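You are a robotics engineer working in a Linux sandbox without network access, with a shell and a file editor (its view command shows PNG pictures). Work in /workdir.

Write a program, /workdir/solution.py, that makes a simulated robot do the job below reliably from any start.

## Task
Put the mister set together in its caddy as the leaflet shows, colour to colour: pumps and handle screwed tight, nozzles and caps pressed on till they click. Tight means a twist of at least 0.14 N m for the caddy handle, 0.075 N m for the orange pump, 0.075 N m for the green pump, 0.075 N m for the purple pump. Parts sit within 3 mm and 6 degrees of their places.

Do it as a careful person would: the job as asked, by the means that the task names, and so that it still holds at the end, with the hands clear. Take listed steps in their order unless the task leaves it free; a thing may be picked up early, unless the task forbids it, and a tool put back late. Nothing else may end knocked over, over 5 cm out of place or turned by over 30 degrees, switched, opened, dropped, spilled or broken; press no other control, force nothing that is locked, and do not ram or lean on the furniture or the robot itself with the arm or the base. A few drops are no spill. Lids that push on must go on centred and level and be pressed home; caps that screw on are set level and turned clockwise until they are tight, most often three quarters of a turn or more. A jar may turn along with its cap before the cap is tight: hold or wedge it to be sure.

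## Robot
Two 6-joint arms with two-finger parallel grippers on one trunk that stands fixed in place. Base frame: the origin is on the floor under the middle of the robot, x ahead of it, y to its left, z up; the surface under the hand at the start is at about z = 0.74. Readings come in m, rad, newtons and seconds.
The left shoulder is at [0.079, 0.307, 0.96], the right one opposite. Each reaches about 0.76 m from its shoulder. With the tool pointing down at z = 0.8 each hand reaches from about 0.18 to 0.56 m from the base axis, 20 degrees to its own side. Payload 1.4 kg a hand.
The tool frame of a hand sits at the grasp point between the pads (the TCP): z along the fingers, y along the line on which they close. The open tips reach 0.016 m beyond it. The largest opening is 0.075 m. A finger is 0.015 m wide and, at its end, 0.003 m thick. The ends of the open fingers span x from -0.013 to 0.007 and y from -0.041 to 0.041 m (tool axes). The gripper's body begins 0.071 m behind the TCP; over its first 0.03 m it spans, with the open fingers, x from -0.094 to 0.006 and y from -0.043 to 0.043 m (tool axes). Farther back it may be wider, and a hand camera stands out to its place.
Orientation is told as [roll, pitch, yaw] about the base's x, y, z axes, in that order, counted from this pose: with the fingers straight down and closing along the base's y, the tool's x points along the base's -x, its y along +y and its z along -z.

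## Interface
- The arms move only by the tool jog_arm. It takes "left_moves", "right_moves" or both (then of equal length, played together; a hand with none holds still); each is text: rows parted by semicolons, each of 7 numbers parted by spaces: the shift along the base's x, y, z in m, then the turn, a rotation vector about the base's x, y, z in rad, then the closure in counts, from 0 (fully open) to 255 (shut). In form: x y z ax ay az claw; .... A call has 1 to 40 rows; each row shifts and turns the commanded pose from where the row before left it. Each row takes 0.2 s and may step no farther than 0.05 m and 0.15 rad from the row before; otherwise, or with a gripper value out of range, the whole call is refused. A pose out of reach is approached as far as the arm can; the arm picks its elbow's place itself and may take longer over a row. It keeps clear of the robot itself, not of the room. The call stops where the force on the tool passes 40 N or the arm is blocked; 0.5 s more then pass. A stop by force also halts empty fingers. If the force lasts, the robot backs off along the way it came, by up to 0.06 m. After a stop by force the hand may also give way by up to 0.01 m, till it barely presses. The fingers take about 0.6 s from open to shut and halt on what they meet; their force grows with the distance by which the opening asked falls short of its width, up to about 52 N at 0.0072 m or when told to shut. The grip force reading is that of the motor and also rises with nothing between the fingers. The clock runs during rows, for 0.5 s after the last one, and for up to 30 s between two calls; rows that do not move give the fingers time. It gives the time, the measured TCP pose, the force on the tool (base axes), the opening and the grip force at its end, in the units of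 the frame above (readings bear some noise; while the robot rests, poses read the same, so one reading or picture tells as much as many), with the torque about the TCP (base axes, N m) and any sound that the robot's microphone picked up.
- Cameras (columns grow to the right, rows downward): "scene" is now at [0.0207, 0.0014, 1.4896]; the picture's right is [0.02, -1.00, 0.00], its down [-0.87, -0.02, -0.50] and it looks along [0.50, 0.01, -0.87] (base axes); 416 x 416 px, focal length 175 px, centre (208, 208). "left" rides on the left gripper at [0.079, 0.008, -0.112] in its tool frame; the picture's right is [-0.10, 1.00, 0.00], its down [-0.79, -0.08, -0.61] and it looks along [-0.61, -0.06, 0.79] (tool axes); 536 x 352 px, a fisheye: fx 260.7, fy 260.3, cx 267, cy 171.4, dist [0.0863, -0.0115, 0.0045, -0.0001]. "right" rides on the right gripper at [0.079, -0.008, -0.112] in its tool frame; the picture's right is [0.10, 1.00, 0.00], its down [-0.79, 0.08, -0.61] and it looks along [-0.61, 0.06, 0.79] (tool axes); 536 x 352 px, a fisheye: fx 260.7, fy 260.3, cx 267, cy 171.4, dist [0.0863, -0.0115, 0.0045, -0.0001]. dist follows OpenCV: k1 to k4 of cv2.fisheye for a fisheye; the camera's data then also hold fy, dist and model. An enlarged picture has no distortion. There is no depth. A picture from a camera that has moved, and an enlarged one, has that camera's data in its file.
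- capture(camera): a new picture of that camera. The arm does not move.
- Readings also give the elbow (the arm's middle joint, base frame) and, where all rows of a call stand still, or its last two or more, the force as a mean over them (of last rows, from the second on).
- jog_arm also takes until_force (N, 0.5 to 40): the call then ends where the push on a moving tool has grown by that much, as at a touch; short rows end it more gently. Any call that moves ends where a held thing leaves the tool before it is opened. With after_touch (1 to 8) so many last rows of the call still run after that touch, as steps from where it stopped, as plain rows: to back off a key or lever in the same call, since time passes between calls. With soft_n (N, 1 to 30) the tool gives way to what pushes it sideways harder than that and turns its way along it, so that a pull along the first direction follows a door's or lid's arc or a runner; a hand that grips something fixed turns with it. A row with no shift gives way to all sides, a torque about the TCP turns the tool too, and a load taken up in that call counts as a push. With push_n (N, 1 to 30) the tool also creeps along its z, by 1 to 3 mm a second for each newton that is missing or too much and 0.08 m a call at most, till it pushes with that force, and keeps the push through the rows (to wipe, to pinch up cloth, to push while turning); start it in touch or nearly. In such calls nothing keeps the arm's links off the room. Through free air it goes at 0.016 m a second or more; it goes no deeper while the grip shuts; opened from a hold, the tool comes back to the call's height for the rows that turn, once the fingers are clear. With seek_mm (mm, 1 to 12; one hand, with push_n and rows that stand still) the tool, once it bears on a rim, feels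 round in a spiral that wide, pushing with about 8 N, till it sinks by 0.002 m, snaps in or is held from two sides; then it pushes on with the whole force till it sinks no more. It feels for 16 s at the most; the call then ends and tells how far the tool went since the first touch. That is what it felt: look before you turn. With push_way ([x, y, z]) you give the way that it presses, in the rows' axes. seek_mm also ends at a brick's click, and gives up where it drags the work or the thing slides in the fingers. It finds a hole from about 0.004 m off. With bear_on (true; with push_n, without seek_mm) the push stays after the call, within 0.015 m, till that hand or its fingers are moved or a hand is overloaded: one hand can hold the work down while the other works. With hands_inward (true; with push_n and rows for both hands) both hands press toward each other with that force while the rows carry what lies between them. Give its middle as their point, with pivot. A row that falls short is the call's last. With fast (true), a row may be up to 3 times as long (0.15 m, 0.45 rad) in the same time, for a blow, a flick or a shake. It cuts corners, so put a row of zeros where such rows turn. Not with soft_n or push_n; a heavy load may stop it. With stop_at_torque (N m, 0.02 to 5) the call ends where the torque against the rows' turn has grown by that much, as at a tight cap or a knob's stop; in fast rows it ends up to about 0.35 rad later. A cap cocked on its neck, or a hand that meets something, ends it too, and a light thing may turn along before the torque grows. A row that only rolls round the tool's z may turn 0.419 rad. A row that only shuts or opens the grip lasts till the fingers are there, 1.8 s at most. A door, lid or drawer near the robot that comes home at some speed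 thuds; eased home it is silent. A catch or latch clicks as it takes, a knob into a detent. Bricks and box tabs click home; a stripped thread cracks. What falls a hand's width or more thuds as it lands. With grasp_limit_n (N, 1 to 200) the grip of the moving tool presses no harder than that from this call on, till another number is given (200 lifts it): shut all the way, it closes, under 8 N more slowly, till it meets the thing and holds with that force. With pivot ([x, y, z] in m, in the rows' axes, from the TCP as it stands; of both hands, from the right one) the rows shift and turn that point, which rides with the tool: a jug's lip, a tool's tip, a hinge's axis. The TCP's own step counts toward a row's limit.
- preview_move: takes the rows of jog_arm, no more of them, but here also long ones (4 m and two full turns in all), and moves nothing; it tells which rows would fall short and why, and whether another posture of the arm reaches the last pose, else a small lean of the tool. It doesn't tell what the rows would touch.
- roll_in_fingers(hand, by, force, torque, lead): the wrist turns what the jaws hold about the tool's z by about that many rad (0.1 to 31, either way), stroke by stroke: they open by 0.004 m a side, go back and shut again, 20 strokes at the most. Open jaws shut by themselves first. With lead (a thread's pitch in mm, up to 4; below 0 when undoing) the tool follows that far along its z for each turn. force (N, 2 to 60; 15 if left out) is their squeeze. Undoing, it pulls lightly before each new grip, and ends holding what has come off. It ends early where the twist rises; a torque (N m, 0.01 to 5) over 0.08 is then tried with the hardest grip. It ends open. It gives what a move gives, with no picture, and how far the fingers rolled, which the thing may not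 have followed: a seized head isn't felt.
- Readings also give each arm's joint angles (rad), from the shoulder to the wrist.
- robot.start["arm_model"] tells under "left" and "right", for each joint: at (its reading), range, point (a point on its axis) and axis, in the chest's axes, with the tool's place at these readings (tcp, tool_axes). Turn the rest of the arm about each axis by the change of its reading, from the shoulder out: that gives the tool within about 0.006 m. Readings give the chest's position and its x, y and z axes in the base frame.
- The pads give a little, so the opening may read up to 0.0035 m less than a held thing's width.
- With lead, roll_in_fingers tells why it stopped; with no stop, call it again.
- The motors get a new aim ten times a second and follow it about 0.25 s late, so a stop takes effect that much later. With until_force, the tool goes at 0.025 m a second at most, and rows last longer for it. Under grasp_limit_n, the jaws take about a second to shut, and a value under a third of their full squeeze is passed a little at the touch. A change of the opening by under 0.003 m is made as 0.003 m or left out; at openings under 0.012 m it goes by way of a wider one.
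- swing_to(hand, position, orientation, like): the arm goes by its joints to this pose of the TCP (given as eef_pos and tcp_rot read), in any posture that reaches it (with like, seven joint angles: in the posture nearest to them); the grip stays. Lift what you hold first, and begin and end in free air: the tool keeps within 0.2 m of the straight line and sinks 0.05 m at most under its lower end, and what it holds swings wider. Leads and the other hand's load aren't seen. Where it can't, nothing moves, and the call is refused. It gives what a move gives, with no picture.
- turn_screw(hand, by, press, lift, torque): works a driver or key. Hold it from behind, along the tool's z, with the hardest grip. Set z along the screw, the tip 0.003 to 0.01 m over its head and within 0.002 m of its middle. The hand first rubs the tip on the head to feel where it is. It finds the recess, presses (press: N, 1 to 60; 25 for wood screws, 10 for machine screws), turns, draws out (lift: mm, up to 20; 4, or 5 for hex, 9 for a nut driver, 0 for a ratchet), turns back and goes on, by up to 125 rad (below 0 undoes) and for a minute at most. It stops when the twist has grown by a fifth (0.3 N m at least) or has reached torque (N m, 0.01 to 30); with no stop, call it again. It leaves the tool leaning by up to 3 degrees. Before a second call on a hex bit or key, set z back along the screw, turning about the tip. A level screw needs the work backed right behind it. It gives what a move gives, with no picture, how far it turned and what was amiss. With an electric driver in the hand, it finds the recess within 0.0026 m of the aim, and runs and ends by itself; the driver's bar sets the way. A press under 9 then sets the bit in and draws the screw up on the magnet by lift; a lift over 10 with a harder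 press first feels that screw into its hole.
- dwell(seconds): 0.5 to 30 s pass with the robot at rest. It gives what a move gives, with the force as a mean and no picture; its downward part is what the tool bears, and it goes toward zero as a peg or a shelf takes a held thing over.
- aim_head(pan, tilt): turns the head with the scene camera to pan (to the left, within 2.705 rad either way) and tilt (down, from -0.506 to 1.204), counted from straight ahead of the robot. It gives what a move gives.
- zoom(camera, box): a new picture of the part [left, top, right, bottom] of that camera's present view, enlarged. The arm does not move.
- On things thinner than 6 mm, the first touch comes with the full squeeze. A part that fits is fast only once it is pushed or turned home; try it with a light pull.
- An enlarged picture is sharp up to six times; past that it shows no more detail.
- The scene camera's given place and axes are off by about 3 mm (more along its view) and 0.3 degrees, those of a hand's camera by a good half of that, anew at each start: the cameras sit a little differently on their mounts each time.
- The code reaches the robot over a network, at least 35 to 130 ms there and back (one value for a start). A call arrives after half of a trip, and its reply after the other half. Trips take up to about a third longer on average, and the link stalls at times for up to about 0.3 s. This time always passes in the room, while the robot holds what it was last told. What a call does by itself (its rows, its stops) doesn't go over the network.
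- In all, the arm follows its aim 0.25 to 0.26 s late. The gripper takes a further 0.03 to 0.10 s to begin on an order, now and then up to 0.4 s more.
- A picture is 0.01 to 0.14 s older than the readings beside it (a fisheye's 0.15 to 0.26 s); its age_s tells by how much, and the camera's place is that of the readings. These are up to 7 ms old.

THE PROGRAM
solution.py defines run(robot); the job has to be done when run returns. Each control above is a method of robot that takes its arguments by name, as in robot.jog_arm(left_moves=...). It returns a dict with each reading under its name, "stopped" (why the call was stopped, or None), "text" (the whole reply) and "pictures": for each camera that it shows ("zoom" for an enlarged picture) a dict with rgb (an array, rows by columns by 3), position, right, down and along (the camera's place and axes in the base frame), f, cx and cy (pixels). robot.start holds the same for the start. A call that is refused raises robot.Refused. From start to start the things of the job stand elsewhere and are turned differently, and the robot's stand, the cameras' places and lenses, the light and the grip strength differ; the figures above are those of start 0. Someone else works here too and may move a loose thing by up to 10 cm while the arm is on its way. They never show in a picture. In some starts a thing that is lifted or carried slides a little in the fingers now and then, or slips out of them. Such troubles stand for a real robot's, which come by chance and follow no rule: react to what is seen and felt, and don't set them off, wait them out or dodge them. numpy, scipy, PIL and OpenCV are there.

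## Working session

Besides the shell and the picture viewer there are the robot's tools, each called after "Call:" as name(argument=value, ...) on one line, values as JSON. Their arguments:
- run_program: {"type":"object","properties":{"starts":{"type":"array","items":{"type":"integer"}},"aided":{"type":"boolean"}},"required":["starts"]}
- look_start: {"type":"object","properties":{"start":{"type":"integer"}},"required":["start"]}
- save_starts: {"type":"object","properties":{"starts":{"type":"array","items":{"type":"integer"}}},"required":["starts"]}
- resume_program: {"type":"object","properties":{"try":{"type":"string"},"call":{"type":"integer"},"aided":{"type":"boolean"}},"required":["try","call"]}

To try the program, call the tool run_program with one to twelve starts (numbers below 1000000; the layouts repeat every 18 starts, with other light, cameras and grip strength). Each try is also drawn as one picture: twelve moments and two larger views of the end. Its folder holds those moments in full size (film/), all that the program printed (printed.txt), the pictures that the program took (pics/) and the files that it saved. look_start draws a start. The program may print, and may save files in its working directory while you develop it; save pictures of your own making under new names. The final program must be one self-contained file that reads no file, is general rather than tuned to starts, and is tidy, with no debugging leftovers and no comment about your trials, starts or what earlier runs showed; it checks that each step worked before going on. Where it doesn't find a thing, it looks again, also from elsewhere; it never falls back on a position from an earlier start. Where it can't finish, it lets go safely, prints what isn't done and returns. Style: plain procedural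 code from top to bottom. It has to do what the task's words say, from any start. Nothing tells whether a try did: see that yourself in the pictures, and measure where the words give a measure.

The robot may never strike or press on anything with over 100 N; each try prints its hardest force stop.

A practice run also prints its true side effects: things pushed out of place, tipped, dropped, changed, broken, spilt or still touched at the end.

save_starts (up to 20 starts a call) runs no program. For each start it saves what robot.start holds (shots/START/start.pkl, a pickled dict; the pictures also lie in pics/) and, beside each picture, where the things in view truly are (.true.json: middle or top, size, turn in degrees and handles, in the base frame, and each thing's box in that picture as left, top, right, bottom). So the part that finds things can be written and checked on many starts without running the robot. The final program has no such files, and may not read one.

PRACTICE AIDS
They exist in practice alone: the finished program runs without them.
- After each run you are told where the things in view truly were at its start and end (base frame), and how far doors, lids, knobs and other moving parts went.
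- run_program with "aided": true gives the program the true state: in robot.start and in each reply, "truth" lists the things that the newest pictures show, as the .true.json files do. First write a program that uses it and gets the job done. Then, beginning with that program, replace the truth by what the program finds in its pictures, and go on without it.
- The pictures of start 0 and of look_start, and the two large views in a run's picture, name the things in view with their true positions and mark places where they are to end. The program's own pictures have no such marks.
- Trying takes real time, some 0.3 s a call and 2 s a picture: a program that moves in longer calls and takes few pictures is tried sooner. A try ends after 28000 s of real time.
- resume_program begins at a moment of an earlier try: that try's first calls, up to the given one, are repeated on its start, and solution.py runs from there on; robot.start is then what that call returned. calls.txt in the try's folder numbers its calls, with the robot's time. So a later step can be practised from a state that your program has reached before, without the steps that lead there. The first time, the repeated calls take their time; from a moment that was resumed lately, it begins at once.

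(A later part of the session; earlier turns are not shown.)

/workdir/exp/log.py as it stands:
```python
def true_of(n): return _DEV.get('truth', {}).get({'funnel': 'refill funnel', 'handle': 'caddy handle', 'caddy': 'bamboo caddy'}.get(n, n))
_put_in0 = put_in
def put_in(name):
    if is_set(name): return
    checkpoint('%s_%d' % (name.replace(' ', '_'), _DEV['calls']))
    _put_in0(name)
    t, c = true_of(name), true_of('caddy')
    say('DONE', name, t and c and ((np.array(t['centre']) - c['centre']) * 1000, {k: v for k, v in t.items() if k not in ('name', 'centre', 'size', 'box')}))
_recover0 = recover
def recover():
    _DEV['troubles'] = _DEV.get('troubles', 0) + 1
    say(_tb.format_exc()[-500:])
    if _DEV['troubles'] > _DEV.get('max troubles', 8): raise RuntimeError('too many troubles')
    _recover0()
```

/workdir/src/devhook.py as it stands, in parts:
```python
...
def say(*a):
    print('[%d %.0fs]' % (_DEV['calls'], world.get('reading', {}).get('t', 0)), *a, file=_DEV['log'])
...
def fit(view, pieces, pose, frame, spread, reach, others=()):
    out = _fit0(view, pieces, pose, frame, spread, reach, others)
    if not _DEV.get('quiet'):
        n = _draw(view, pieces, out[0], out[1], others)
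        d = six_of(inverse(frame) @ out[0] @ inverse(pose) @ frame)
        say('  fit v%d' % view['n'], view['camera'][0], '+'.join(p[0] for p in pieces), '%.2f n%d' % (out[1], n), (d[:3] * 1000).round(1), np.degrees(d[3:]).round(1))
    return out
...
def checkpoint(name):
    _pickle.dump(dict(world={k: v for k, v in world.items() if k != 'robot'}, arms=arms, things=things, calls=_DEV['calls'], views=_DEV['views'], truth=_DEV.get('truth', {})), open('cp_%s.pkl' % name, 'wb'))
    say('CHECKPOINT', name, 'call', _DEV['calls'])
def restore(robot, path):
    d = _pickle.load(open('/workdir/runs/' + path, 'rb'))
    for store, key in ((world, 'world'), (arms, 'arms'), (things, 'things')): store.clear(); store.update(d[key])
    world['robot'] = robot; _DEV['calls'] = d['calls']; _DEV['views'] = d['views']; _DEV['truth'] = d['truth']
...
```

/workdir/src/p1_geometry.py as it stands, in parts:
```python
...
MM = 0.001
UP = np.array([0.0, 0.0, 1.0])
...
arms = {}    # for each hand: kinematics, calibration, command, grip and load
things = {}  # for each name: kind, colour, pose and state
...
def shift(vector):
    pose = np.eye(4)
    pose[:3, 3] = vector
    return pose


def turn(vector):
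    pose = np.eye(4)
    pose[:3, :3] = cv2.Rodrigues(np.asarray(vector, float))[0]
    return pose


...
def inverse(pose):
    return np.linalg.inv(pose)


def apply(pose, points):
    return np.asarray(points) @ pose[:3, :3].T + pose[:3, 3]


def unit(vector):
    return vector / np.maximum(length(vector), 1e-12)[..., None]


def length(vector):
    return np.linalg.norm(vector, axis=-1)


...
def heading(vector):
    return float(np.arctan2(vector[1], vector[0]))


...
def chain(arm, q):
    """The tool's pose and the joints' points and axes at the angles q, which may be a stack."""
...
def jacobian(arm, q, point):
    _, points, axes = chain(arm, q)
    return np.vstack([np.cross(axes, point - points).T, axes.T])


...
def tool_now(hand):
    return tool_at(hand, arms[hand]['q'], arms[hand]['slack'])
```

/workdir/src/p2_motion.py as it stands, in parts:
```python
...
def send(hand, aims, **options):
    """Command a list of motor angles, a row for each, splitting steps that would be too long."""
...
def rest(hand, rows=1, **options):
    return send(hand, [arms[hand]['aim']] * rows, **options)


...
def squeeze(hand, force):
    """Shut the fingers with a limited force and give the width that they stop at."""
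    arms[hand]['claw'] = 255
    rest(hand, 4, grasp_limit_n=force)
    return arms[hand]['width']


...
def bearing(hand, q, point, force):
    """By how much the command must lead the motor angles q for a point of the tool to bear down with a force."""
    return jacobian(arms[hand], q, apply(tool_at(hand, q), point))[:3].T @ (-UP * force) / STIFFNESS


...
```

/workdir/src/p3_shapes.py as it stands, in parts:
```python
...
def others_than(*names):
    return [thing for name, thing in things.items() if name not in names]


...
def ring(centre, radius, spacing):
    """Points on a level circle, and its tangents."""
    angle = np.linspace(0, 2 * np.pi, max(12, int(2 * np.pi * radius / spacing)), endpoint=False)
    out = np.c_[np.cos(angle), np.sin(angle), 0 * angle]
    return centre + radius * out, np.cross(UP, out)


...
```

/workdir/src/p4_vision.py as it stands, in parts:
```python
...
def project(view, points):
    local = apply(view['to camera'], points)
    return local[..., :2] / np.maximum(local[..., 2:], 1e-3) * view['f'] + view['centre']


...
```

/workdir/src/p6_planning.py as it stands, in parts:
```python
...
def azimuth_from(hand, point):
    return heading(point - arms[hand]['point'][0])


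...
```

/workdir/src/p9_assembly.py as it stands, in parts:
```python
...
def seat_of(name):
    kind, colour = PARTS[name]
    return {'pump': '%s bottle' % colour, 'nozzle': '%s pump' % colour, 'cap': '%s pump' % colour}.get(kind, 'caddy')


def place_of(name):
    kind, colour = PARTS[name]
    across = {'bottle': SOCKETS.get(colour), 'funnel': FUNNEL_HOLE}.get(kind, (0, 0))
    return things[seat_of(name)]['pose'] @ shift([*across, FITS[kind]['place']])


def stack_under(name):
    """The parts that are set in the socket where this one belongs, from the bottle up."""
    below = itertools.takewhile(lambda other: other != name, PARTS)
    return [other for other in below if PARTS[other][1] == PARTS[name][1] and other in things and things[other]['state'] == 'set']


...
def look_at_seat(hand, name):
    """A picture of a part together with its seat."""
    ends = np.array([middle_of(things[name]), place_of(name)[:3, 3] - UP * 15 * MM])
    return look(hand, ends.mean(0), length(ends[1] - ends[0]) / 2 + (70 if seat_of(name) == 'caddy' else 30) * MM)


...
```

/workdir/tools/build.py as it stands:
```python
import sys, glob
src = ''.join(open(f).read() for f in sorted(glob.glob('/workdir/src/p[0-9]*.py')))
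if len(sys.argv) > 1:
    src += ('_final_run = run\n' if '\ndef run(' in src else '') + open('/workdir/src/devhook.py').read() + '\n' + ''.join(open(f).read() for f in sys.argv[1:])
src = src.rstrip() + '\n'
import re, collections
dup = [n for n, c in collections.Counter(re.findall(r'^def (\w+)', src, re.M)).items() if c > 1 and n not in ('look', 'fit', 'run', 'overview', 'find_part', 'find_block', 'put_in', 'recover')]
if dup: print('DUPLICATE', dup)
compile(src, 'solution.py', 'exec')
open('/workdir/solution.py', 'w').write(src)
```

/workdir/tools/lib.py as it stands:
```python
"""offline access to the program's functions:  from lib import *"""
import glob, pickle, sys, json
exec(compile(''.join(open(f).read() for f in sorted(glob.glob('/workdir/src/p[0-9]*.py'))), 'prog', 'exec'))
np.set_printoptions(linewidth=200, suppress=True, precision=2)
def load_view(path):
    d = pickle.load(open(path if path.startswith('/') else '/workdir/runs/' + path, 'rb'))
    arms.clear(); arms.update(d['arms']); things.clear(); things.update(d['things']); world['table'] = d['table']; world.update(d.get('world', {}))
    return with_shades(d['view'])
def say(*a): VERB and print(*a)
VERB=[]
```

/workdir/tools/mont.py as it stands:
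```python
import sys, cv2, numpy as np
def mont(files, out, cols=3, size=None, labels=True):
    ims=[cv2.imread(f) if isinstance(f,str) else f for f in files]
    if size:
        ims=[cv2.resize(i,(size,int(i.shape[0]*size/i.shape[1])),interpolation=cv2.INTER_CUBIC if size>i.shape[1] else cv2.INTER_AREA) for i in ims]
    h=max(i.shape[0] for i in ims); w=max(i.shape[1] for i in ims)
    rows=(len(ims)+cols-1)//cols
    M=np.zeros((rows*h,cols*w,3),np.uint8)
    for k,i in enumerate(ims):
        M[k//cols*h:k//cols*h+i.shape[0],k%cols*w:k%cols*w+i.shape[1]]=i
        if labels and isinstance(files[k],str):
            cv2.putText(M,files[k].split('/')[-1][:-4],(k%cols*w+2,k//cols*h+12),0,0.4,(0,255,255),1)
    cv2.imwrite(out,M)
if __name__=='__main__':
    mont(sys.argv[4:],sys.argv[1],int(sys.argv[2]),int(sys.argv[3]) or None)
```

```bash
cd /workdir && cat > exp/e20.py <<'E'
def tr(n):
    t = true_of(n); return '%s %s t%s %s' % (n.split()[-1][:3], t['centre'], t.get('tilt'), t.get('foot_top_z'))
def press_home(hand, name):
    arm = arms[hand]
    squeeze(hand, 45 if things[name]['kind'] == 'nozzle' else 35)
    checkpoint('touch_' + name.replace(' ', '_'))
    aim, load = arm['aim'], bearing(hand, arm['q'], arm['hold'][:3, 3], 1.0)
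    say('q', arm['q'], 'load', load * 1000, 'lag', (aim - arm['q']) * 1000)
    for force in range(0, 31, 3):
        r = send(hand, np.linspace(arm['aim'], aim + force * load, 3)[1:]); r2 = rest(hand, 2)
        look_at_seat(hand, name)
        P = inverse(place_of(name)) @ things[name]['pose']
        say(' press', force, 'foot', apply(np.eye(4), things[name]['pose'][:3, 3] - place_of(name)[:3, 3]) * 1000, 'axis', np.degrees(things[name]['pose'][:2, 2]), 'F', r2[hand + '_ft_force'], r2[hand + '_moment'],
            'lag', ((arm['aim'] - arm['q']) * 1000).round(), tr(name), tr(seat_of(name)))
        if 'snap' in r['text'] + r2['text']: break
    send(hand, np.linspace(arm['aim'], aim + 4 * load, force // 4 + 1)[1:])
def experiment(robot):
    restore(robot, '035_start40/cp_purple_nozzle_595.pkl')
    for n in ('purple nozzle', 'green nozzle', 'orange nozzle', 'purple cap'):
        put_in(n)
E
python3 tools/build.py exp/log.py exp/e20.py
```

```text
DUPLICATE ['press_home']
```

Call:
resume_program(try="035_start40", call=595, aided=true)

```text
start 40: the program ran to its end; ended at 1277 s after 109 calls; force stops 0; side effects: none; picture: runs/036_start40/film.png
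truly, at the start (base frame, m): bamboo caddy middle [0.526, -0.06, 0.76], turned -67.0 degrees; orange bottle middle [0.601, 0.308, 0.782], turned 155.0 degrees; green bottle middle [0.419, 0.15, 0.782], turned 103.0 degrees; purple bottle middle [0.604, 0.089, 0.782], turned 152.0 degrees; refill funnel middle [0.57, -0.323, 0.813], turned -165.0 degrees; caddy handle middle [0.459, 0.253, 0.812], turned -148.0 degrees; orange pump middle [0.43, -0.285, 0.753], turned 147.0 degrees; orange nozzle middle [0.369, -0.436, 0.747], turned 69.0 degrees; orange cap middle [0.346, 0.129, 0.754], turned -169.0 degrees; green pump middle [0.352, -0.174, 0.753], turned 15.0 degrees; green nozzle middle [0.518, -0.445, 0.747], turned -46.0 degrees; green cap middle [0.528, 0.276, 0.754], turned 6.0 degrees; purple pump middle [0.363, -0.342, 0.753], turned 161.0 degrees; purple nozzle middle [0.405, -0.3, 0.747], turned -111.0 degrees; purple cap middle [0.485, 0.161, 0.754], turned -92.0 degrees; soap box middle [0.465, 0.435, 0.748], turned -84.0 degrees
truly, at the end (base frame, m): bamboo caddy middle [0.527, -0.06, 0.76], turned -68.0 degrees; orange bottle middle [0.476, -0.038, 0.791], turned 115.0 degrees; green bottle middle [0.547, -0.009, 0.791], turned 5.0 degrees; purple bottle middle [0.578, -0.081, 0.791], turned 135.0 degrees; refill funnel middle [0.505, -0.111, 0.77], turned -139.0 degrees; caddy handle middle [0.459, 0.253, 0.812], turned -148.0 degrees; orange pump middle [0.476, -0.038, 0.81], turned -154.0 degrees; orange nozzle middle [0.369, -0.436, 0.747], turned 69.0 degrees; orange cap middle [0.346, 0.129, 0.754], turned -169.0 degrees; green pump middle [0.547, -0.009, 0.811], turned 171.0 degrees; green nozzle middle [0.547, -0.009, 0.861], turned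 -5.0 degrees; green cap middle [0.528, 0.276, 0.754], turned 6.0 degrees; purple pump middle [0.578, -0.081, 0.81], turned -128.0 degrees; purple nozzle middle [0.578, -0.081, 0.853], turned -95.0 degrees; purple cap middle [0.485, 0.161, 0.754], turned -92.0 degrees; pump holder middle [0.563, -0.298, 0.775], turned -75.0 degrees
truly, parts that move: pink mailer right front ear turns from 90 (shut) to 0 (open) degrees: -0 at the start, -0 to -0 on the way, -0 at the end
cent call last):
  File "solution.py", line 1962, in run
    experiment(_Counting(robot))
    ~~~~~~~~~~^^^^^^^^^^^^^^^^^^
  File "solution.py", line 2001, in experiment
    put_in(n)
    ~~~~~~^^^
  File "solution.py", line 1973, in put_in
    _put_in0(name)
    ~~~~~~~~^^^^^^
  File "solution.py", line 1838, in put_in
    (set_on_seat if to_seat else put_down)(hand, name, pose)
    ~~~~~~~~~~~~~~~~~~~~~~~~~~~~~~~~~~~~~~^^^^^^^^^^^^^^^^^^
  File "solution.py", line 1694, in set_on_seat
    raise Trouble('the %s has not gone home' % name)
<run_path>.Trouble: the green nozzle has not gone home
```

```bash
cd /workdir && grep -v "^ \|^$" runs/036_start40/dev.txt | cut -c1-330
```

```text
[595 1150s] CHECKPOINT purple_nozzle_595 call 595
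[595 1150s]  plan purple nozzle right lean 40 grasp 1.4 onward 2.1
[599 1157s]   fit v90 r nozzle 0.86 n98 [-1.3  1.8 -0.8] [-0. -0.  0.]
[605 1165s]   fit v91 r nozzle 0.92 n76 [3.  0.  0.3] [-0.1 -0.3 -0. ]
[608 1170s]   fit v92 r nozzle 1.00 n24 [ 0.4  0.  -0.1] [ 0.1  0.5 -0. ]
[608 1170s]   fit v92 r bottle+pump 0.88 n123 [ 0.  -0.9  1.7] [0.2 0.8 0. ]
[609 1172s]    plunge to 20.7 miss [-0.25 -2.62  0.62] trim [0. 0. 0.]
[610 1175s]    plunge to 13.7 miss [ 1.45 -0.28 -0.66] trim [ 0.25  2.62 -0.62]
[611 1175s]   fit v93 r nozzle 1.00 n32 [ 0.5  0.  -0.2] [-0.1 -0.6  0. ]
[611 1175s]   fit v93 r bottle+pump 0.85 n150 [-0.2  1.3 -0.1] [-0.2  0.9  0. ]
[612 1177s]    plunge to 12.0 miss [-0.89 -0.54 -0.97] trim [-0.91  2.84 -0.09]
[613 1180s]    plunge to 12.0 miss [0.4  0.46 1.54] trim [-0.47  3.11  0.4 ]
[614 1182s]    plunge to 12.0 miss [-0.81  0.4  -1.13] trim [-0.67  2.88 -0.38]
[615 1184s]    plunge to 12.0 miss [0.23 0.66 0.5 ] trim [-0.26  2.68  0.19]
[616 1188s]    plunge to 4.5 miss [0.82 1.19 3.  ] trim [-0.37  2.35 -0.06]
[617 1189s] CHECKPOINT touch_purple_nozzle call 617
[617 1189s] q [0.44 0.72 1.4  0.33 1.7  0.1 ] load [ 0.    6.83  4.65 11.   -1.   -0.25] lag [-0.63 14.17  9.49  0.1  -5.42 10.07]
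[620 1191s]  press 0 foot [2.05 1.73 7.25] axis [-1.45  0.66] F [0.2, -0.2, 2.1] [0.01, 0.01, 0.01] lag [-0. 14.  9.  2. -5. 10.] noz [0.577, -0.08, 0.861] t1 [0.853, 0.868] pum [0.577, -0.081, 0.81] t1 [0.767, 0.854]
[623 1193s]  press 3 foot [1.25 0.88 5.49] axis [-1.27  0.86] F [0.1, -0.8, 4.1] [0.01, -0.02, 0.04] lag [ -1.  33.  20.  35. -11.   9.] noz [0.576, -0.081, 0.86] t1 [0.852, 0.867] pum [0.577, -0.081, 0.81] t1 [0.767, 0.854]
[626 1195s]  press 6 foot [1.81 0.09 4.02] axis [-1.32  1.22] F [-1.7, 0.6, 6.8] [0.02, -0.05, 0.07] lag [ -2.  50.  35.  69. -18.  13.] noz [0.578, -0.082, 0.859] t2 [0.852, 0.866] pum [0.578, -0.082, 0.81] t0 [0.767, 0.854]
[629 1197s]  press 9 foot [ 1.32 -0.25  2.79] axis [-1.16  1.31] F [-1.2, -0.1, 9.1] [0.02, -0.06, 0.02] lag [ -2.  69.  49. 101. -22.  12.] noz [0.578, -0.082, 0.859] t2 [0.851, 0.866] pum [0.578, -0.082, 0.81] t0 [0.767, 0.854]
[632 1199s]  press 12 foot [ 0.88 -0.58  0.76] axis [-0.98  1.4 ] F [-0.8, -0.3, 13.1] [0.01, -0.1, -0.01] lag [  1.  86.  61. 135. -24.  12.] noz [0.578, -0.082, 0.858] t2 [0.85, 0.865] pum [0.578, -0.082, 0.81] t0 [0.767, 0.854]
[635 1201s]  press 15 foot [-0.58 -1.12 -0.98] axis [-0.6   1.58] F [-2.5, -2.0, 14.9] [0.07, -0.13, 0.02] lag [ -1. 105.  74. 163. -27.  12.] noz [0.578, -0.082, 0.857] t2 [0.85, 0.864] pum [0.578, -0.082, 0.81] t0 [0.767, 0.854]
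[636 1201s]   ROBOT jog_arm ['heard: snap']
[638 1203s]  press 18 foot [-1.19 -1.48 -5.98] axis [-0.25  1.73] F [-1.1, -0.6, 17.8] [0.15, -0.09, -0.02] lag [ -0. 117.  86. 200. -29.  11.] noz [0.578, -0.082, 0.853] t2 [0.845, 0.86] pum [0.578, -0.082, 0.81] t0 [0.767, 0.854]
[644 1209s]   fit v101 r bottle+pump 0.81 n148 [-0.5 -0.6  1.2] [0.1 0.9 0. ]
[644 1209s]   fit v101 r nozzle 0.80 n70 [-0.1 -0.5 -0.1] [-0.  -0.1  0. ]
[644 1209s]   fit v101 r nozzle 0.43 n70 [-0.1  0.  -3.2] [0.2 0.  0. ]
[644 1209s]   inspect purple nozzle off [-0.15 -0.46 -0.11] tilt 0.6 share 0.80
[644 1209s] DONE purple nozzle (array([ 52., -21.,  93.]), {'yaw': -95.0, 'tilt': 1, 'foot_top_z': [0.846, 0.86]})
[644 1209s] CHECKPOINT green_nozzle_644 call 644
[644 1209s]  plan green nozzle right lean 40 grasp 1.4 onward 2.1
[648 1216s]   fit v102 r nozzle 0.93 n97 [-2.9  0.3 -0.6] [ 0. -0.  0.]
[654 1224s]   fit v103 r nozzle 0.89 n96 [0.8 0.1 0.1] [ 0.1 -1.1 -0. ]
[657 1230s]   fit v104 r nozzle 1.00 n31 [ 0.4  0.1 -0.2] [ 0.   0.7 -0. ]
[657 1230s]   fit v104 r bottle+pump 0.94 n126 [0.1 0.6 1.1] [ 0.1  0.3 -0. ]
[658 1233s]    plunge to 20.7 miss [ 1.83 -3.01  0.06] trim [0. 0. 0.]
[659 1235s]    plunge to 13.7 miss [-0.8   0.23  1.13] trim [-1.83  3.01 -0.06]
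[660 1235s]   fit v105 r nozzle 1.00 n37 [ 0.1 -0.  -0. ] [ 0.1 -0.4  0. ]
[660 1235s]   fit v105 r bottle+pump 0.87 n149 [0.9 0.9 0. ] [-0.2  0.3 -0. ]
[661 1238s]    plunge to 12.0 miss [-0.62 -0.75 -2.04] trim [-1.2   2.83 -0.96]
[662 1240s]    plunge to 12.0 miss [0.79 0.24 0.76] trim [-0.89  3.21  0.07]
[663 1243s]    plunge to 12.0 miss [-0.15 -0.3  -0.57] trim [-1.28  3.08 -0.31]
[664 1246s]    plunge to 4.5 miss [0.96 1.24 2.22] trim [-1.21  3.24 -0.03]
[665 1247s] CHECKPOINT touch_green_nozzle call 665
[665 1247s] q [0.56 0.76 1.31 0.38 1.64 0.03] load [ 0.    6.9   4.62 10.52 -0.36 -0.24] lag [ 1.41 12.39 13.72 -8.17 -2.15 12.  ]
[668 1249s]  press 0 foot [1.01 1.43 6.73] axis [-0.72  0.48] F [0.6, -0.3, 1.6] [-0.01, 0.04, 0.0] lag [ 1. 12. 14. -8. -2. 12.] noz [0.546, -0.009, 0.861] t1 [0.854, 0.868] pum [0.548, -0.008, 0.811] t0 [0.767, 0.854]
[671 1251s]  press 3 foot [0.89 1.15 5.98] axis [-0.7   0.55] F [-0.8, -0.4, 4.9] [0.0, 0.0, 0.05] lag [ 1. 32. 27. 25. -4. 11.] noz [0.546, -0.009, 0.861] t1 [0.854, 0.868] pum [0.548, -0.008, 0.811] t0 [0.767, 0.854]
[674 1253s]  press 6 foot [0.54 0.85 5.21] axis [-0.61  0.66] F [-1.6, -1.1, 8.0] [0.0, -0.01, 0.03] lag [ 0. 52. 40. 55. -6. 11.] noz [0.546, -0.009, 0.861] t1 [0.854, 0.868] pum [0.548, -0.008, 0.811] t0 [0.767, 0.854]
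[677 1256s]  press 9 foot [0.26 0.97 4.41] axis [-0.55  0.7 ] F [-2.6, -1.1, 10.3] [0.03, -0.06, 0.08] lag [ 0. 72. 53. 87. -7. 11.] noz [0.546, -0.008, 0.861] t1 [0.854, 0.868] pum [0.548, -0.008, 0.811] t1 [0.767, 0.854]
[680 1258s]  press 12 foot [-0.    1.4   3.74] axis [-0.66  0.74] F [0.4, 1.2, 13.9] [0.05, -0.06, 0.02] lag [ -1.  93.  63. 124. -10.  11.] noz [0.547, -0.008, 0.861] t1 [0.854, 0.869] pum [0.549, -0.008, 0.811] t1 [0.767, 0.855]
[683 1260s]  press 15 foot [-0.81  0.81  2.33] axis [-0.46  0.85] F [-1.1, -1.4, 17.3] [0.05, -0.1, 0.02] lag [ -1. 113.  75. 154. -11.  10.] noz [0.547, -0.008, 0.861] t1 [0.854, 0.869] pum [0.549, -0.008, 0.811] t1 [0.767, 0.855]
[686 1262s]  press 18 foot [-1.88  0.66  0.96] axis [-0.35  0.96] F [-1.7, -0.8, 19.8] [0.12, -0.1, 0.03] lag [ -2. 134.  83. 188. -12.  10.] noz [0.548, -0.007, 0.861] t1 [0.854, 0.869] pum [0.549, -0.008, 0.811] t2 [0.767, 0.855]
[689 1264s]  press 21 foot [-3.41 -0.11 -1.59] axis [-0.05  1.22] F [-3.5, -2.1, 21.9] [0.14, -0.17, 0.03] lag [ -3. 153.  93. 218. -15.   9.] noz [0.548, -0.007, 0.861] t1 [0.854, 0.869] pum [0.549, -0.008, 0.811] t1 [0.767, 0.855]
[692 1266s]  press 24 foot [-4.88 -1.34 -7.19] axis [0.47 1.61] F [-1.9, -1.1, 24.5] [0.14, -0.23, 0.02] lag [ -2. 165. 104. 249. -16.  10.] noz [0.547, -0.008, 0.861] t1 [0.854, 0.869] pum [0.549, -0.008, 0.811] t1 [0.767, 0.855]
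[695 1268s]  press 27 foot [-5.42 -1.77 -8.19] axis [0.6  1.74] F [-3.0, -1.9, 26.4] [0.17, -0.29, 0.01] lag [ -2. 185. 117. 280. -18.  10.] noz [0.547, -0.008, 0.861] t1 [0.854, 0.869] pum [0.549, -0.008, 0.811] t1 [0.767, 0.855]
[698 1270s]  press 30 foot [-6.15 -2.15 -8.86] axis [0.85 1.93] F [-4.4, -3.3, 29.7] [0.2, -0.32, 0.0] lag [ -2. 204. 134. 304. -18.  10.] noz [0.547, -0.008, 0.861] t1 [0.854, 0.868] pum [0.549, -0.008, 0.811] t1 [0.767, 0.855]
[704 1276s]   fit v117 r bottle+pump 0.91 n141 [0.1 0.2 0.8] [ 0.   0.3 -0. ]
[704 1276s]   fit v117 r nozzle 0.48 n67 [-0.2  0.2 -1.3] [-0.3  0.6  0. ]
[704 1276s]   fit v117 r nozzle 1.00 n67 [ 0.1 -0.9 -0.1] [1.7 0.9 0. ]
[704 1276s]   inspect green nozzle off [ 0.07 -0.87  7.43] tilt 2.1 share 1.00
[704 1276s] Traceback (most recent call last):
<run_path>.Trouble: the green nozzle has not gone home
[704 1276s] END cpu 5
[704 1276s] CHECKPOINT end call 704
```

```bash
cd /workdir
cat > tmp/n1.py <<'E'
import sys; sys.path.insert(0,'/workdir/tools')
from lib import *
for k in list(range(92,101))+list(range(104,117)):
    v=load_view('036_start40/v/%03d.pkl'%k); name='purple nozzle' if k<102 else 'green nozzle'
    stack=stack_under(name); before=things[stack[0]]['pose']
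    pieces=[(things[p]['kind'],inverse(before)@things[p]['pose']) for p in stack]
    az=azimuth_from('right',before[:3,3]); R=turn(UP*az)
    nz=tool_now('right')@arms['right']['hold']
    fr=shift(nz[:3,3])@R
    n,s1,c1=fit(v,[('nozzle',np.eye(4))],nz,fr,[4*MM,4*MM,6*MM,.03,.03,0],14*MM)
    n,s1,c1=fit(v,[('nozzle',np.eye(4))],n,shift(n[:3,3])@R,[4*MM,4*MM,6*MM,.03,.03,0],2*MM)
    things[name]['pose']=n
    p=before
    for reach in (14*MM,3*MM):
        p,s2,c2=fit(v,pieces,p,shift(apply(p,UP*.1))@R,[6*MM,6*MM,6*MM,.05,.05,0],reach,others_than(*stack))
    top=apply(p@pieces[1][1],UP*.0869)
    print(k,'f%.0f'%v['f'],'noz-top',R[:3,:3].T@(n[:3,3]-top)*1000,'noz d',R[:3,:3].T@(n-nz)[:3,3]*1000,'sd',np.sqrt(c1[0,0]).round(4)*1000,np.sqrt(c2[0,0]).round(4)*1000,'shares %.2f %.2f'%(s1,s2),'tilts',np.degrees(R[:3,:3].T@n[:3,2])[:2],np.degrees(R[:3,:3].T@p[:3,2])[:2],'elev %.0f'%np.degrees(np.arcsin(unit(v['eye']-top)[2])))
E
OMP_NUM_THREADS=1 python3 tmp/n1.py; python3 tools/mont.py tmp/m.jpg 3 450 runs/036_start40/v/{094,098,100,106,110,116}.jpg
```

```text
92 f651 noz-top [ 2.25 -2.52 29.13] noz d [ 2.66 -0.13 -0.76] sd 1.3 0.5 shares 1.00 0.88 tilts [-1.54 -0.21] [-0.51  0.97] elev 29
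93 f838 noz-top [ 5.74 -1.01  4.68] noz d [ 2.25 -0.16 -0.65] sd 1.0 0.3 shares 1.00 0.87 tilts [-1.65  0.97] [-0.83  0.98] elev 22
94 f893 noz-top [ 5.13 -0.58 -1.56] noz d [ 1.56 -0.09 -0.43] sd 0.9 0.3 shares 1.00 0.81 tilts [-2.57  1.11] [-1.37  2.06] elev 19
95 f915 noz-top [ 5.02 -0.61 -2.47] noz d [ 1.45 -0.15 -0.45] sd 0.9 0.3 shares 1.00 0.81 tilts [-2.15  1.38] [-1.72  1.76] elev 19
96 f929 noz-top [ 4.98 -0.64 -2.92] noz d [ 1.42 -0.1  -0.39] sd 0.9 0.3 shares 1.00 0.78 tilts [-2.19  1.59] [0.1  0.98] elev 18
97 f948 noz-top [ 4.61 -0.6  -3.23] noz d [ 1.39 -0.09 -0.42] sd 0.9 0.3 shares 0.97 0.79 tilts [-1.85  1.49] [0.71 1.02] elev 18
98 f973 noz-top [ 4.48 -0.62 -4.27] noz d [ 1.42 -0.08 -0.41] sd 0.8 0.3 shares 1.00 0.79 tilts [-1.85  1.55] [1.19 1.04] elev 18
99 f998 noz-top [ 4.33 -0.62 -4.9 ] noz d [ 1.34 -0.07 -0.38] sd 0.8 0.3 shares 1.00 0.83 tilts [-1.31  1.54] [1.48 1.1 ] elev 18
100 f1063 noz-top [-9.15 -0.07 -5.53] noz d [-11.92   0.57   2.92] sd 0.6 0.3 shares 0.67 0.81 tilts [-4.65 -0.53] [1.7  1.14] elev 17
104 f653 noz-top [-0.32 -2.75 28.81] noz d [ 1.31  0.02 -0.48] sd 1.1 0.5 shares 1.00 0.94 tilts [0.19 0.06] [-0.26  0.29] elev 31
105 f814 noz-top [ 1.72 -0.37  6.84] noz d [ 0.62  0.01 -0.17] sd 0.9 0.4 shares 1.00 0.86 tilts [-0.4   0.39] [-0.95  0.28] elev 23
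106 f878 noz-top [ 1.69  0.66 -0.98] noz d [ 0.27 -0.04 -0.08] sd 0.8 0.3 shares 1.00 0.84 tilts [-1.2   0.95] [-0.45  0.36] elev 20
107 f891 noz-top [ 1.7   0.67 -0.98] noz d [ 0.21 -0.04 -0.1 ] sd 0.7 0.3 shares 0.98 0.88 tilts [-1.02  0.86] [-0.65  0.41] elev 20
108 f898 noz-top [ 1.83  0.66 -1.  ] noz d [ 0.11 -0.01 -0.03] sd 0.7 0.3 shares 0.95 0.84 tilts [-0.81  0.95] [-0.82  0.4 ] elev 21
109 f906 noz-top [ 2.02  0.66 -1.06] noz d [ 0.22  0.03 -0.04] sd 0.7 0.3 shares 0.98 0.86 tilts [-0.9   0.86] [-0.53  0.42] elev 21
110 f913 noz-top [ 2.2   0.7  -1.14] noz d [ 0.49  0.06 -0.12] sd 0.7 0.3 shares 1.00 0.82 tilts [-1.18  0.62] [0.38 0.46] elev 21
111 f929 noz-top [ 2.3   0.68 -1.21] noz d [ 0.54  0.03 -0.18] sd 0.7 0.3 shares 0.93 0.81 tilts [-0.79  0.75] [1.09 0.46] elev 21
112 f953 noz-top [ 2.41  0.71 -1.41] noz d [ 0.79 -0.01 -0.34] sd 0.7 0.3 shares 1.00 0.80 tilts [-0.43  0.78] [2.44 0.32] elev 21
113 f978 noz-top [ 2.27  0.83 -1.44] noz d [ 0.14  0.   -0.08] sd 0.7 0.3 shares 0.96 0.87 tilts [0.33 0.79] [ 2.28 -0.01] elev 21
114 f1060 noz-top [-12.36   1.69  -9.75] noz d [ 0.16 -0.01 -0.05] sd 0.6 1.2 shares 0.92 0.31 tilts [0.58 0.99] [-7.59 -2.83] elev 17
115 f1070 noz-top [-18.06  -2.27  -6.59] noz d [ 0.09 -0.03  0.  ] sd 0.6 0.9 shares 0.96 0.35 tilts [0.52 1.21] [2.06 3.24] elev 18
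116 f1081 noz-top [-19.49  -2.02  -5.99] noz d [-0.27 -0.02  0.16] sd 0.6 0.8 shares 0.87 0.34 tilts [1.04 1.38] [3.9  2.65] elev 18
```

View /workdir/tmp/m.jpg

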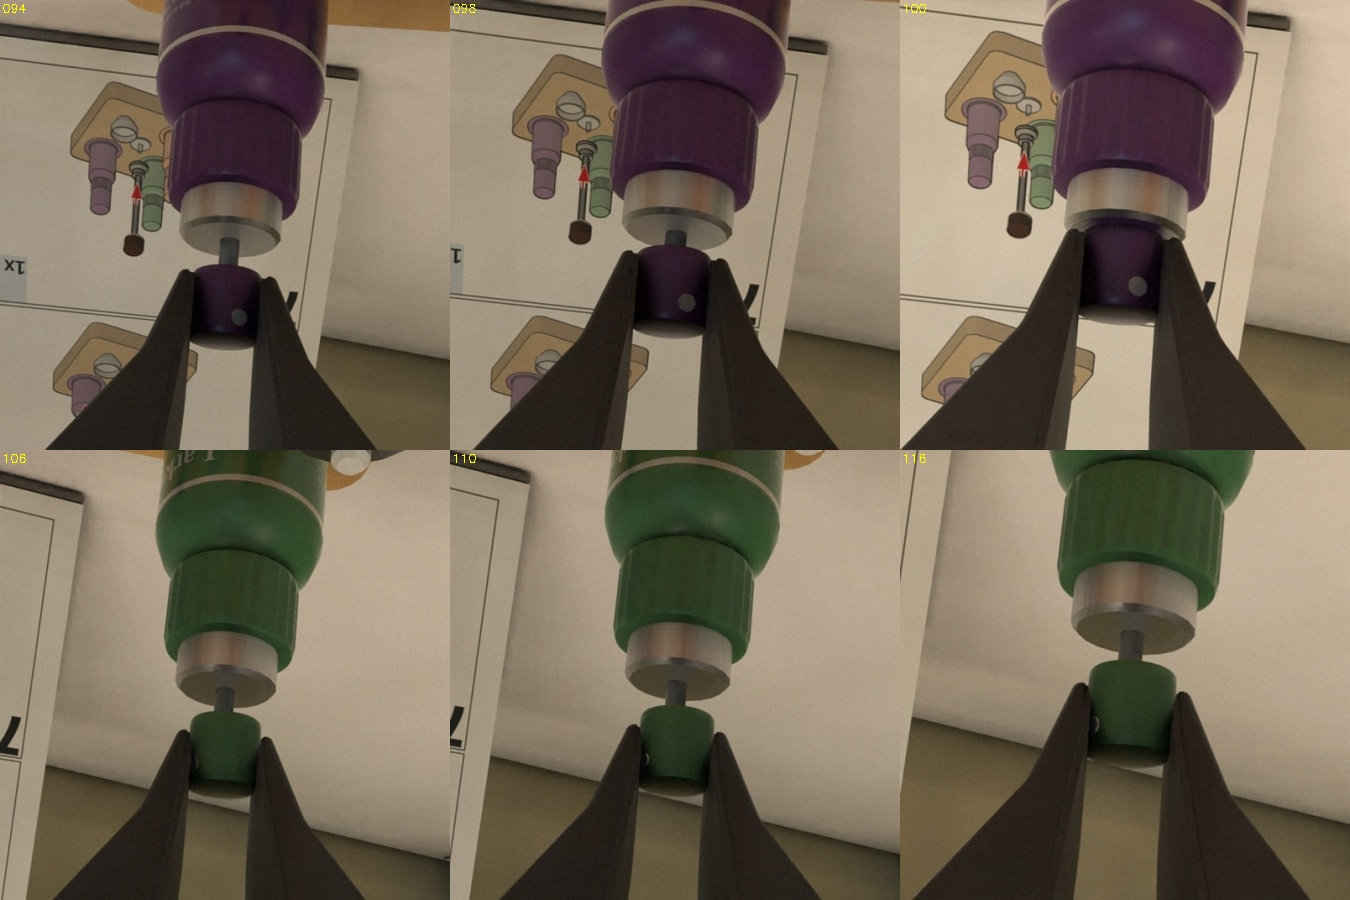

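```bash
cd /workdir && cat > tmp/n2.py <<'E'
import sys; sys.path.insert(0,'/workdir/tools')
from lib import *
ims=[]
for k,name in ((90,'purple nozzle'),(91,'purple nozzle'),(101,'purple nozzle'),(102,'green nozzle'),(103,'green nozzle'),(117,'green nozzle')):
    v=load_view('036_start40/v/%03d.pkl'%k)
    P=things[name]['pose']
    if k==117: P=place_of(name)@shift(UP*.0075)
    c=project(v,apply(P,UP*.007)); h=int(.014*v['f']/length(P[:3,3]-v['eye']))
    im=cv2.getRectSubPix(v['rgb'],(2*h,2*h),tuple(map(float,c)))
    im=cv2.resize(im,(500,500),interpolation=cv2.INTER_CUBIC)
    ims.append((255*(im/255.)**.55).astype(np.uint8)[::-1,::-1,::-1])
cv2.imwrite('tmp/m.jpg',np.vstack([np.hstack(ims[:3]),np.hstack(ims[3:])]))
E
python3 tmp/n2.py
```

```text
(no output)
```

View /workdir/tmp/m.jpg

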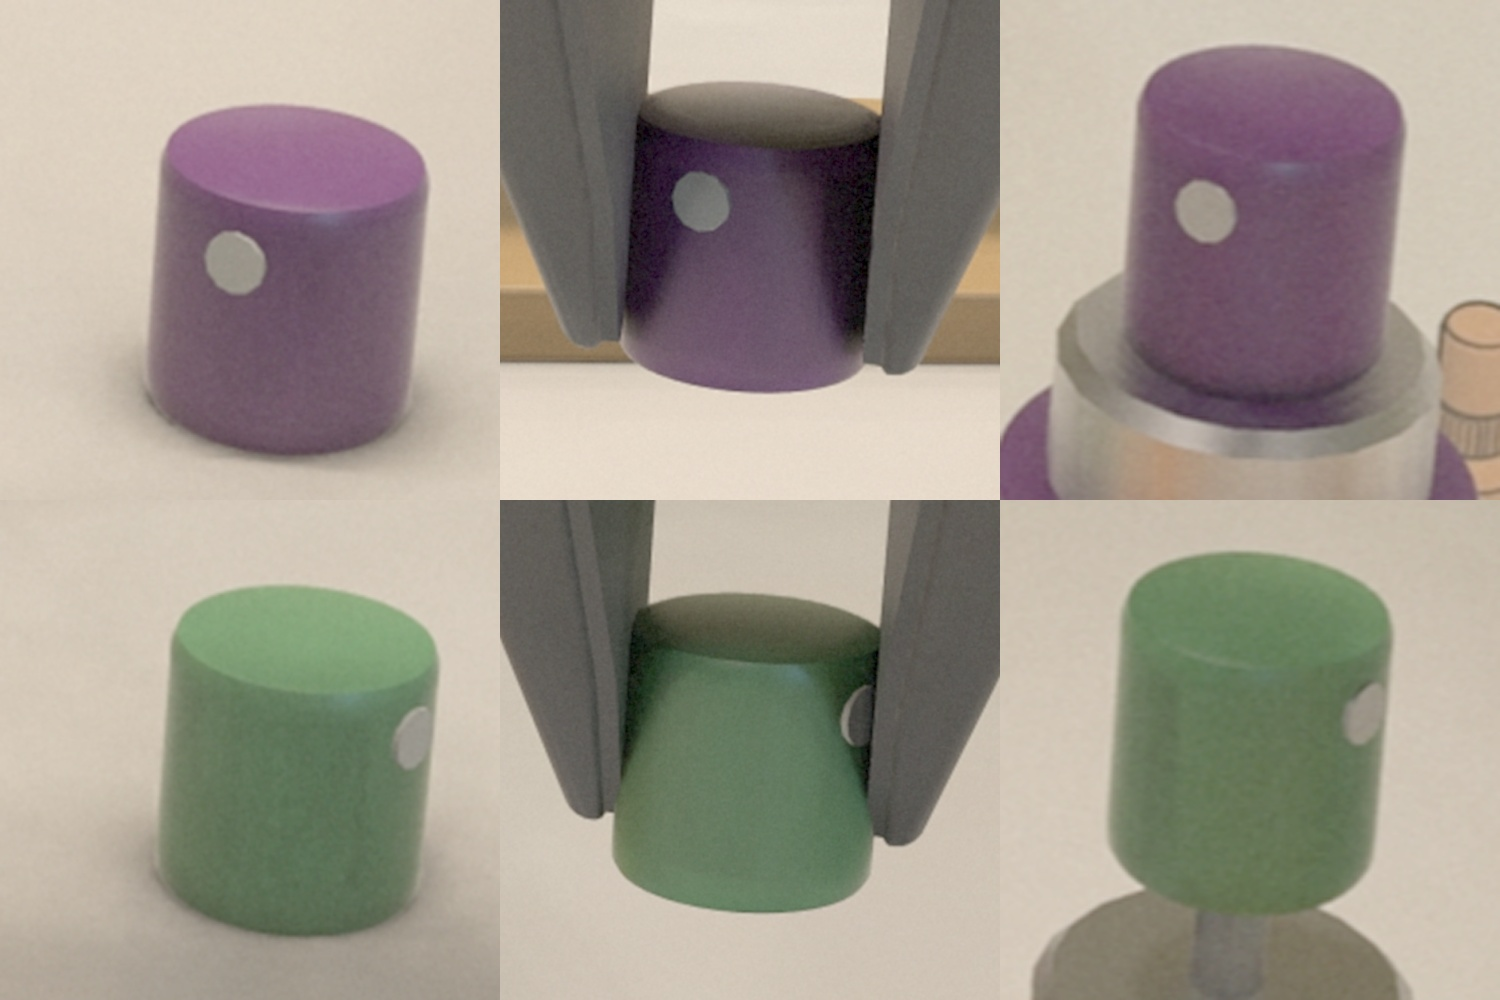

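```bash
cd /workdir && cat > tmp/n3.py <<'E'
import sys; sys.path.insert(0,'/workdir/tools')
from lib import *
import lib
o0=lib.outline
def variant(mode):
    def o(kind,eye,spacing):
        P,T=o0(kind,eye,spacing)
        if kind!='nozzle' or mode==0: return P,T
        keep=P[:,2]<.013
        P,T=P[keep],T[keep]
        if mode==2:
            p,t=ring(UP*.0137,.0069,spacing); k=(p[:,:2]@unit(eye[:2]))>.002
            P,T=np.vstack([P,p[k]]),np.vstack([T,t[k]])
        return P,T
    lib.outline=o
for path,name in [('036_start40/v/%03d.pkl'%k,'purple nozzle') for k in (91,92,93,94,97,99)]+[('036_start40/v/%03d.pkl'%k,'green nozzle') for k in (103,104,105,106,110)]+[('035_start40/v/%03d.pkl'%k,'purple nozzle') for k in (91,92,93,94)]:
    v=load_view(path); out=[]
    for mode in (0,1,2):
        variant(mode)
        tool=tool_now('right'); n=tool@arms['right']['hold']; R=turn(UP*(heading(tool[:,1])-np.pi/2))
        for reach in (5*MM,2*MM,2*MM): n,s1,c1=fit(v,[('nozzle',np.eye(4))],n,shift(n[:3,3])@R,[6*MM,4*MM,6*MM,.003,.003,0],reach)
        out.append('%s sd%.1f %.2f'%(R[:3,:3].T@(n[:3,3]-tool[:3,3])*1000,np.sqrt(c1[0,0])*1000,s1))
    print(path[:3],path[-7:-4],'f%.0f'%v['f'],' | '.join(out))
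E
OMP_NUM_THREADS=1 python3 tmp/n3.py
cat > tmp/k1.py <<'E'
import sys,re; sys.path.insert(0,'/workdir/tools')
from lib import *
load_view('036_start40/v/094.pkl'); arm=arms['right']; X=[];Y=[]
for l in open('/workdir/runs/036_start40/dev.txt'):
    m=re.search(r'\] q \[(.*?)\]',l)
    if m: q=np.array(m.group(1).split(),float)
    m=re.search(r'F (\[.*?\]) (\[.*?\]) lag \[(.*?)\]',l)
    if m:
        F=np.r_[eval(m.group(1)),eval(m.group(2))]; lag=np.array(m.group(3).split(),float)/1000
        X.append(lag); Y.append(-jacobian(arm,q,chain(arm,q)[0][:3,3]).T@F)
X,Y=np.array(X),np.array(Y)
for j in range(6):
    c=np.polyfit(X[:,j],Y[:,j],1); print(j,c,np.std(np.polyval(c,X[:,j])-Y[:,j]),np.ptp(Y[:,j]))
print(arm['errors'][6:12]*1000, arms['left']['errors'][6:12]*1000)
E
python3 tmp/k1.py; for r in 035_start36 035_start40; do grep "plunge to\|DONE" runs/$r/dev.txt | awk '/DONE/{print $4,$5,":",s; s=""} /plunge/{s=s" "$5}'; done
```

```text
036 091 f2000 [ 10.08   0.   -16.89] sd0.2 1.00 | [ 12.74   0.12 -17.92] sd0.8 0.98 | [ 10.59   0.02 -17.11] sd0.3 0.99
036 092 f651 [ 11.2    0.11 -17.25] sd0.8 1.00 | [  9.53   0.03 -16.77] sd6.0 0.00 | [ 10.51   0.07 -17.  ] sd1.0 1.00
036 093 f838 [ 10.43  -0.2  -17.04] sd0.6 1.00 | [ 15.7   -0.07 -19.04] sd2.3 1.00 | [ 10.75  -0.2  -17.16] sd0.7 0.97
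036 094 f893 [ 10.89  -0.19 -16.98] sd0.5 1.00 | [ 14.29  -0.12 -18.23] sd2.2 1.00 | [ 10.05  -0.25 -16.67] sd0.7 0.97
036 097 f948 [ 10.86  -0.37 -17.12] sd0.5 1.00 | [ 13.7   -0.31 -18.19] sd2.2 1.00 | [ 10.89  -0.4  -17.14] sd0.6 1.00
036 099 f998 [ 10.65  -0.39 -17.19] sd0.5 1.00 | [ 14.92  -0.29 -18.86] sd2.4 1.00 | [ 10.3   -0.4  -17.06] sd0.6 0.97
036 103 f2000 [  5.5    0.01 -18.06] sd0.2 0.93 | [  5.16  -0.02 -17.92] sd0.5 0.87 | [  6.     0.02 -18.27] sd0.2 0.91
036 104 f653 [  7.09   0.09 -18.86] sd0.7 1.00 | [  5.99   0.08 -18.39] sd1.7 1.00 | [  5.32   0.06 -18.09] sd0.8 0.97
036 105 f814 [  6.24  -0.12 -18.42] sd0.6 1.00 | [  5.74  -0.16 -18.21] sd1.3 1.00 | [  6.09  -0.15 -18.35] sd0.6 0.95
036 106 f878 [  6.12  -0.18 -18.3 ] sd0.5 0.97 | [  6.17  -0.18 -18.33] sd1.2 0.96 | [  5.67  -0.19 -18.12] sd0.6 0.90
036 110 f913 [  6.19  -0.18 -18.35] sd0.5 1.00 | [  6.46  -0.19 -18.46] sd1.1 1.00 | [  5.53  -0.23 -18.07] sd0.5 0.95
035 091 f2000 [  5.82  -0.07 -16.86] sd0.3 0.66 | [ 10.22   0.11 -18.54] sd0.6 0.98 | [  8.73   0.12 -17.97] sd0.3 0.93
035 092 f644 [ 10.24   0.12 -18.84] sd0.8 1.00 | [  8.43   0.07 -18.1 ] sd2.3 1.00 | [  7.41   0.04 -17.66] sd1.0 1.00
035 093 f817 [  8.68  -0.23 -17.82] sd0.6 1.00 | [ 11.57  -0.17 -18.93] sd1.9 1.00 | [  9.35  -0.21 -18.08] sd0.7 0.97
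035 094 f2000 [  9.1   -0.4  -17.56] sd0.2 0.93 | [ 11.81  -0.32 -18.5 ] sd0.8 0.88 | [  9.47  -0.39 -17.7 ] sd0.3 0.93
0 [48.89  0.04] 0.29848257690341573 1.1942839428405012
1 [80.16 -0.15] 0.3119184532503835 15.223421924597988
2 [79.3  -0.42] 0.4839917349179014 8.997093416964367
3 [9.12 0.17] 0.23854390281149984 2.524240335371479
4 [ 7.83 -0.01] 0.11271707535034148 0.49562501411754456
5 [-7.1   0.11] 0.030693555514067036 0.12799140797551317
[-0.    0.52  0.23  4.86 13.38 -0.  ] [ 0.    0.61  0.32  4.98 11.87 -0.  ]
funnel (array([-42., :  30.0 23.0 20.5 10.0
green bottle :  30.6 23.6 21.5 21.5 11.0
orange bottle :  30.6 23.6 21.5 21.5 21.5 21.5 21.5 11.0
purple bottle :  30.6 23.6 21.5 21.5 11.0 23.6 21.5 11.0
green pump :  78.2 71.2 14.7 14.7 14.7 14.7 7.2
purple pump :  78.2 71.2 14.7 14.7 7.2
funnel (array([-21., :  30.0 23.0 20.5 20.5 20.5 10.0 23.0 20.5 10.0
purple bottle :  30.6 23.6 21.5 11.0
green bottle :  30.6 23.6 21.5 21.5 21.5 21.5 11.0
orange bottle :  30.6 23.6 21.5 21.5 21.5 21.5 21.5 11.0 23.6 21.5 21.5 21.5 21.5 21.5 11.0
purple pump :  78.2 71.2 14.7 14.7 14.7 14.7 7.2
green pump :  78.2 71.2 14.7 14.7 14.7 14.7 14.7 7.2
orange pump :  78.2 71.2 14.7 7.2
```

```bash
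cd /workdir && cat > tmp/n4.py <<'E'
import sys; sys.path.insert(0,'/workdir/tools')
from lib import *
def free(v,pieces,p,R,h,others=()):
    for reach in (5*MM,2*MM,2*MM): p,s,c=fit(v,pieces,p,shift(apply(p,UP*h))@R,[8*MM,4*MM,8*MM,.02,.02,0],reach,others)
    return p,s
for path,name,truth in [('036_start40/v/090.pkl','purple nozzle',(.405,-.3)),('036_start40/v/102.pkl','green nozzle',(.518,-.445))]:
    v=load_view(path); n=things[name]['pose']; R=turn(UP*heading(n[:3,3]-v['eye']))
    n,s=free(v,[('nozzle',np.eye(4))],n,R,0)
    C=things['caddy']['pose']; t=np.r_[truth,.74]+C[:3,3]-[.526,-.06,.74]
    print(path,'f%.0f'%v['f'],'free - truth',R[:3,:3].T@(n[:3,3]-t)*1000,s,'caddy',C[:3,3]*1000)
for path,name in [('036_start40/v/101.pkl','purple nozzle'),('036_start40/v/117.pkl','green nozzle')]:
    v=load_view(path); n=place_of(name)@shift(UP*(.0075 if 'green' in name else 0)); R=turn(UP*heading(n[:3,3]-v['eye']))
    n,s=free(v,[('nozzle',np.eye(4))],n,R,0); things[name]['pose']=n
    stack=stack_under(name); b=things[stack[0]]['pose']; pieces=[(things[p]['kind'],inverse(b)@things[p]['pose']) for p in stack]
    nominal=place_of(stack[0])
    print('pump in bottle',pieces[1][1][:3,3]*1000)
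    for label,pc in (('stack',pieces),('bottle',pieces[:1]),('pump',pieces[1:])):
        p,s2=free(v,pc,b,R,.08,[things[name]]+[things[x] for x in stack if things[x]['kind'] not in [k for k,_ in pc]])
        top=apply(p@pieces[1][1],UP*.0792)
        print(path,'f%.0f'%v['f'],label,'noz - place',R[:3,:3].T@(n[:3,3]-top)*1000,'place - nominal',R[:3,:3].T@(top-apply(nominal,UP*(.0175+.0792)))*1000,'%.2f %.2f'%(s,s2),np.degrees(R[:3,:3].T@p[:3,2])[:2])
E
OMP_NUM_THREADS=1 python3 tmp/n4.py; python3 - <<'E'
import json
d=json.load(open('/workdir/start0/pics/000_right.json')); print({k:v for k,v in d.items()})
E
```

```text
036_start40/v/090.pkl f1647 free - truth [ 1.83 -1.54 -1.47] 0.9285714285714286 caddy [527.99 -54.12 742.01]
036_start40/v/102.pkl f1642 free - truth [ 3.6   0.12 -0.85] 0.9278350515463918 caddy [527.99 -54.12 742.01]
pump in bottle [-0.38 -0.02 16.86]
036_start40/v/101.pkl f1103 stack noz - place [-3.44 -0.45  1.53] place - nominal [-0.96 -0.14  0.99] 0.71 0.79 [-0.07  1.06]
036_start40/v/101.pkl f1103 bottle noz - place [-3.06  0.34  2.41] place - nominal [-1.34 -0.93  0.11] 0.71 0.93 [-1.35  0.1 ]
036_start40/v/101.pkl f1103 pump noz - place [-2.9  -0.27  1.17] place - nominal [-1.49 -0.32  1.35] 0.71 0.97 [-0.47  0.1 ]
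pump in bottle [-0.29  0.13 17.34]
036_start40/v/117.pkl f1070 stack noz - place [ 2.53 -0.07  6.56] place - nominal [-0.89  0.37  1.5 ] 1.00 0.90 [-0.24  0.36]
036_start40/v/117.pkl f1070 bottle noz - place [3.27 0.44 7.27] place - nominal [-1.63 -0.15  0.78] 1.00 0.91 [-1.59 -0.3 ]
036_start40/v/117.pkl f1070 pump noz - place [3.05 0.03 6.29] place - nominal [-1.42  0.26  1.76] 1.00 0.92 [-1.34 -0.11]
{'position': [0.2047, -0.1827, 1.1289], 'right': [-0.1, 0.995, 0.0103], 'down': [0.7872, 0.0728, 0.6123], 'along': [0.6085, 0.0694, -0.7906], 'f': 260.7, 'cx': 267.0, 'cy': 171.4, 'fy': 260.3, 'dist': [0.0863, -0.0115, 0.0045, -0.0001], 'model': 'fisheye', 'age_s': 0.186}
```

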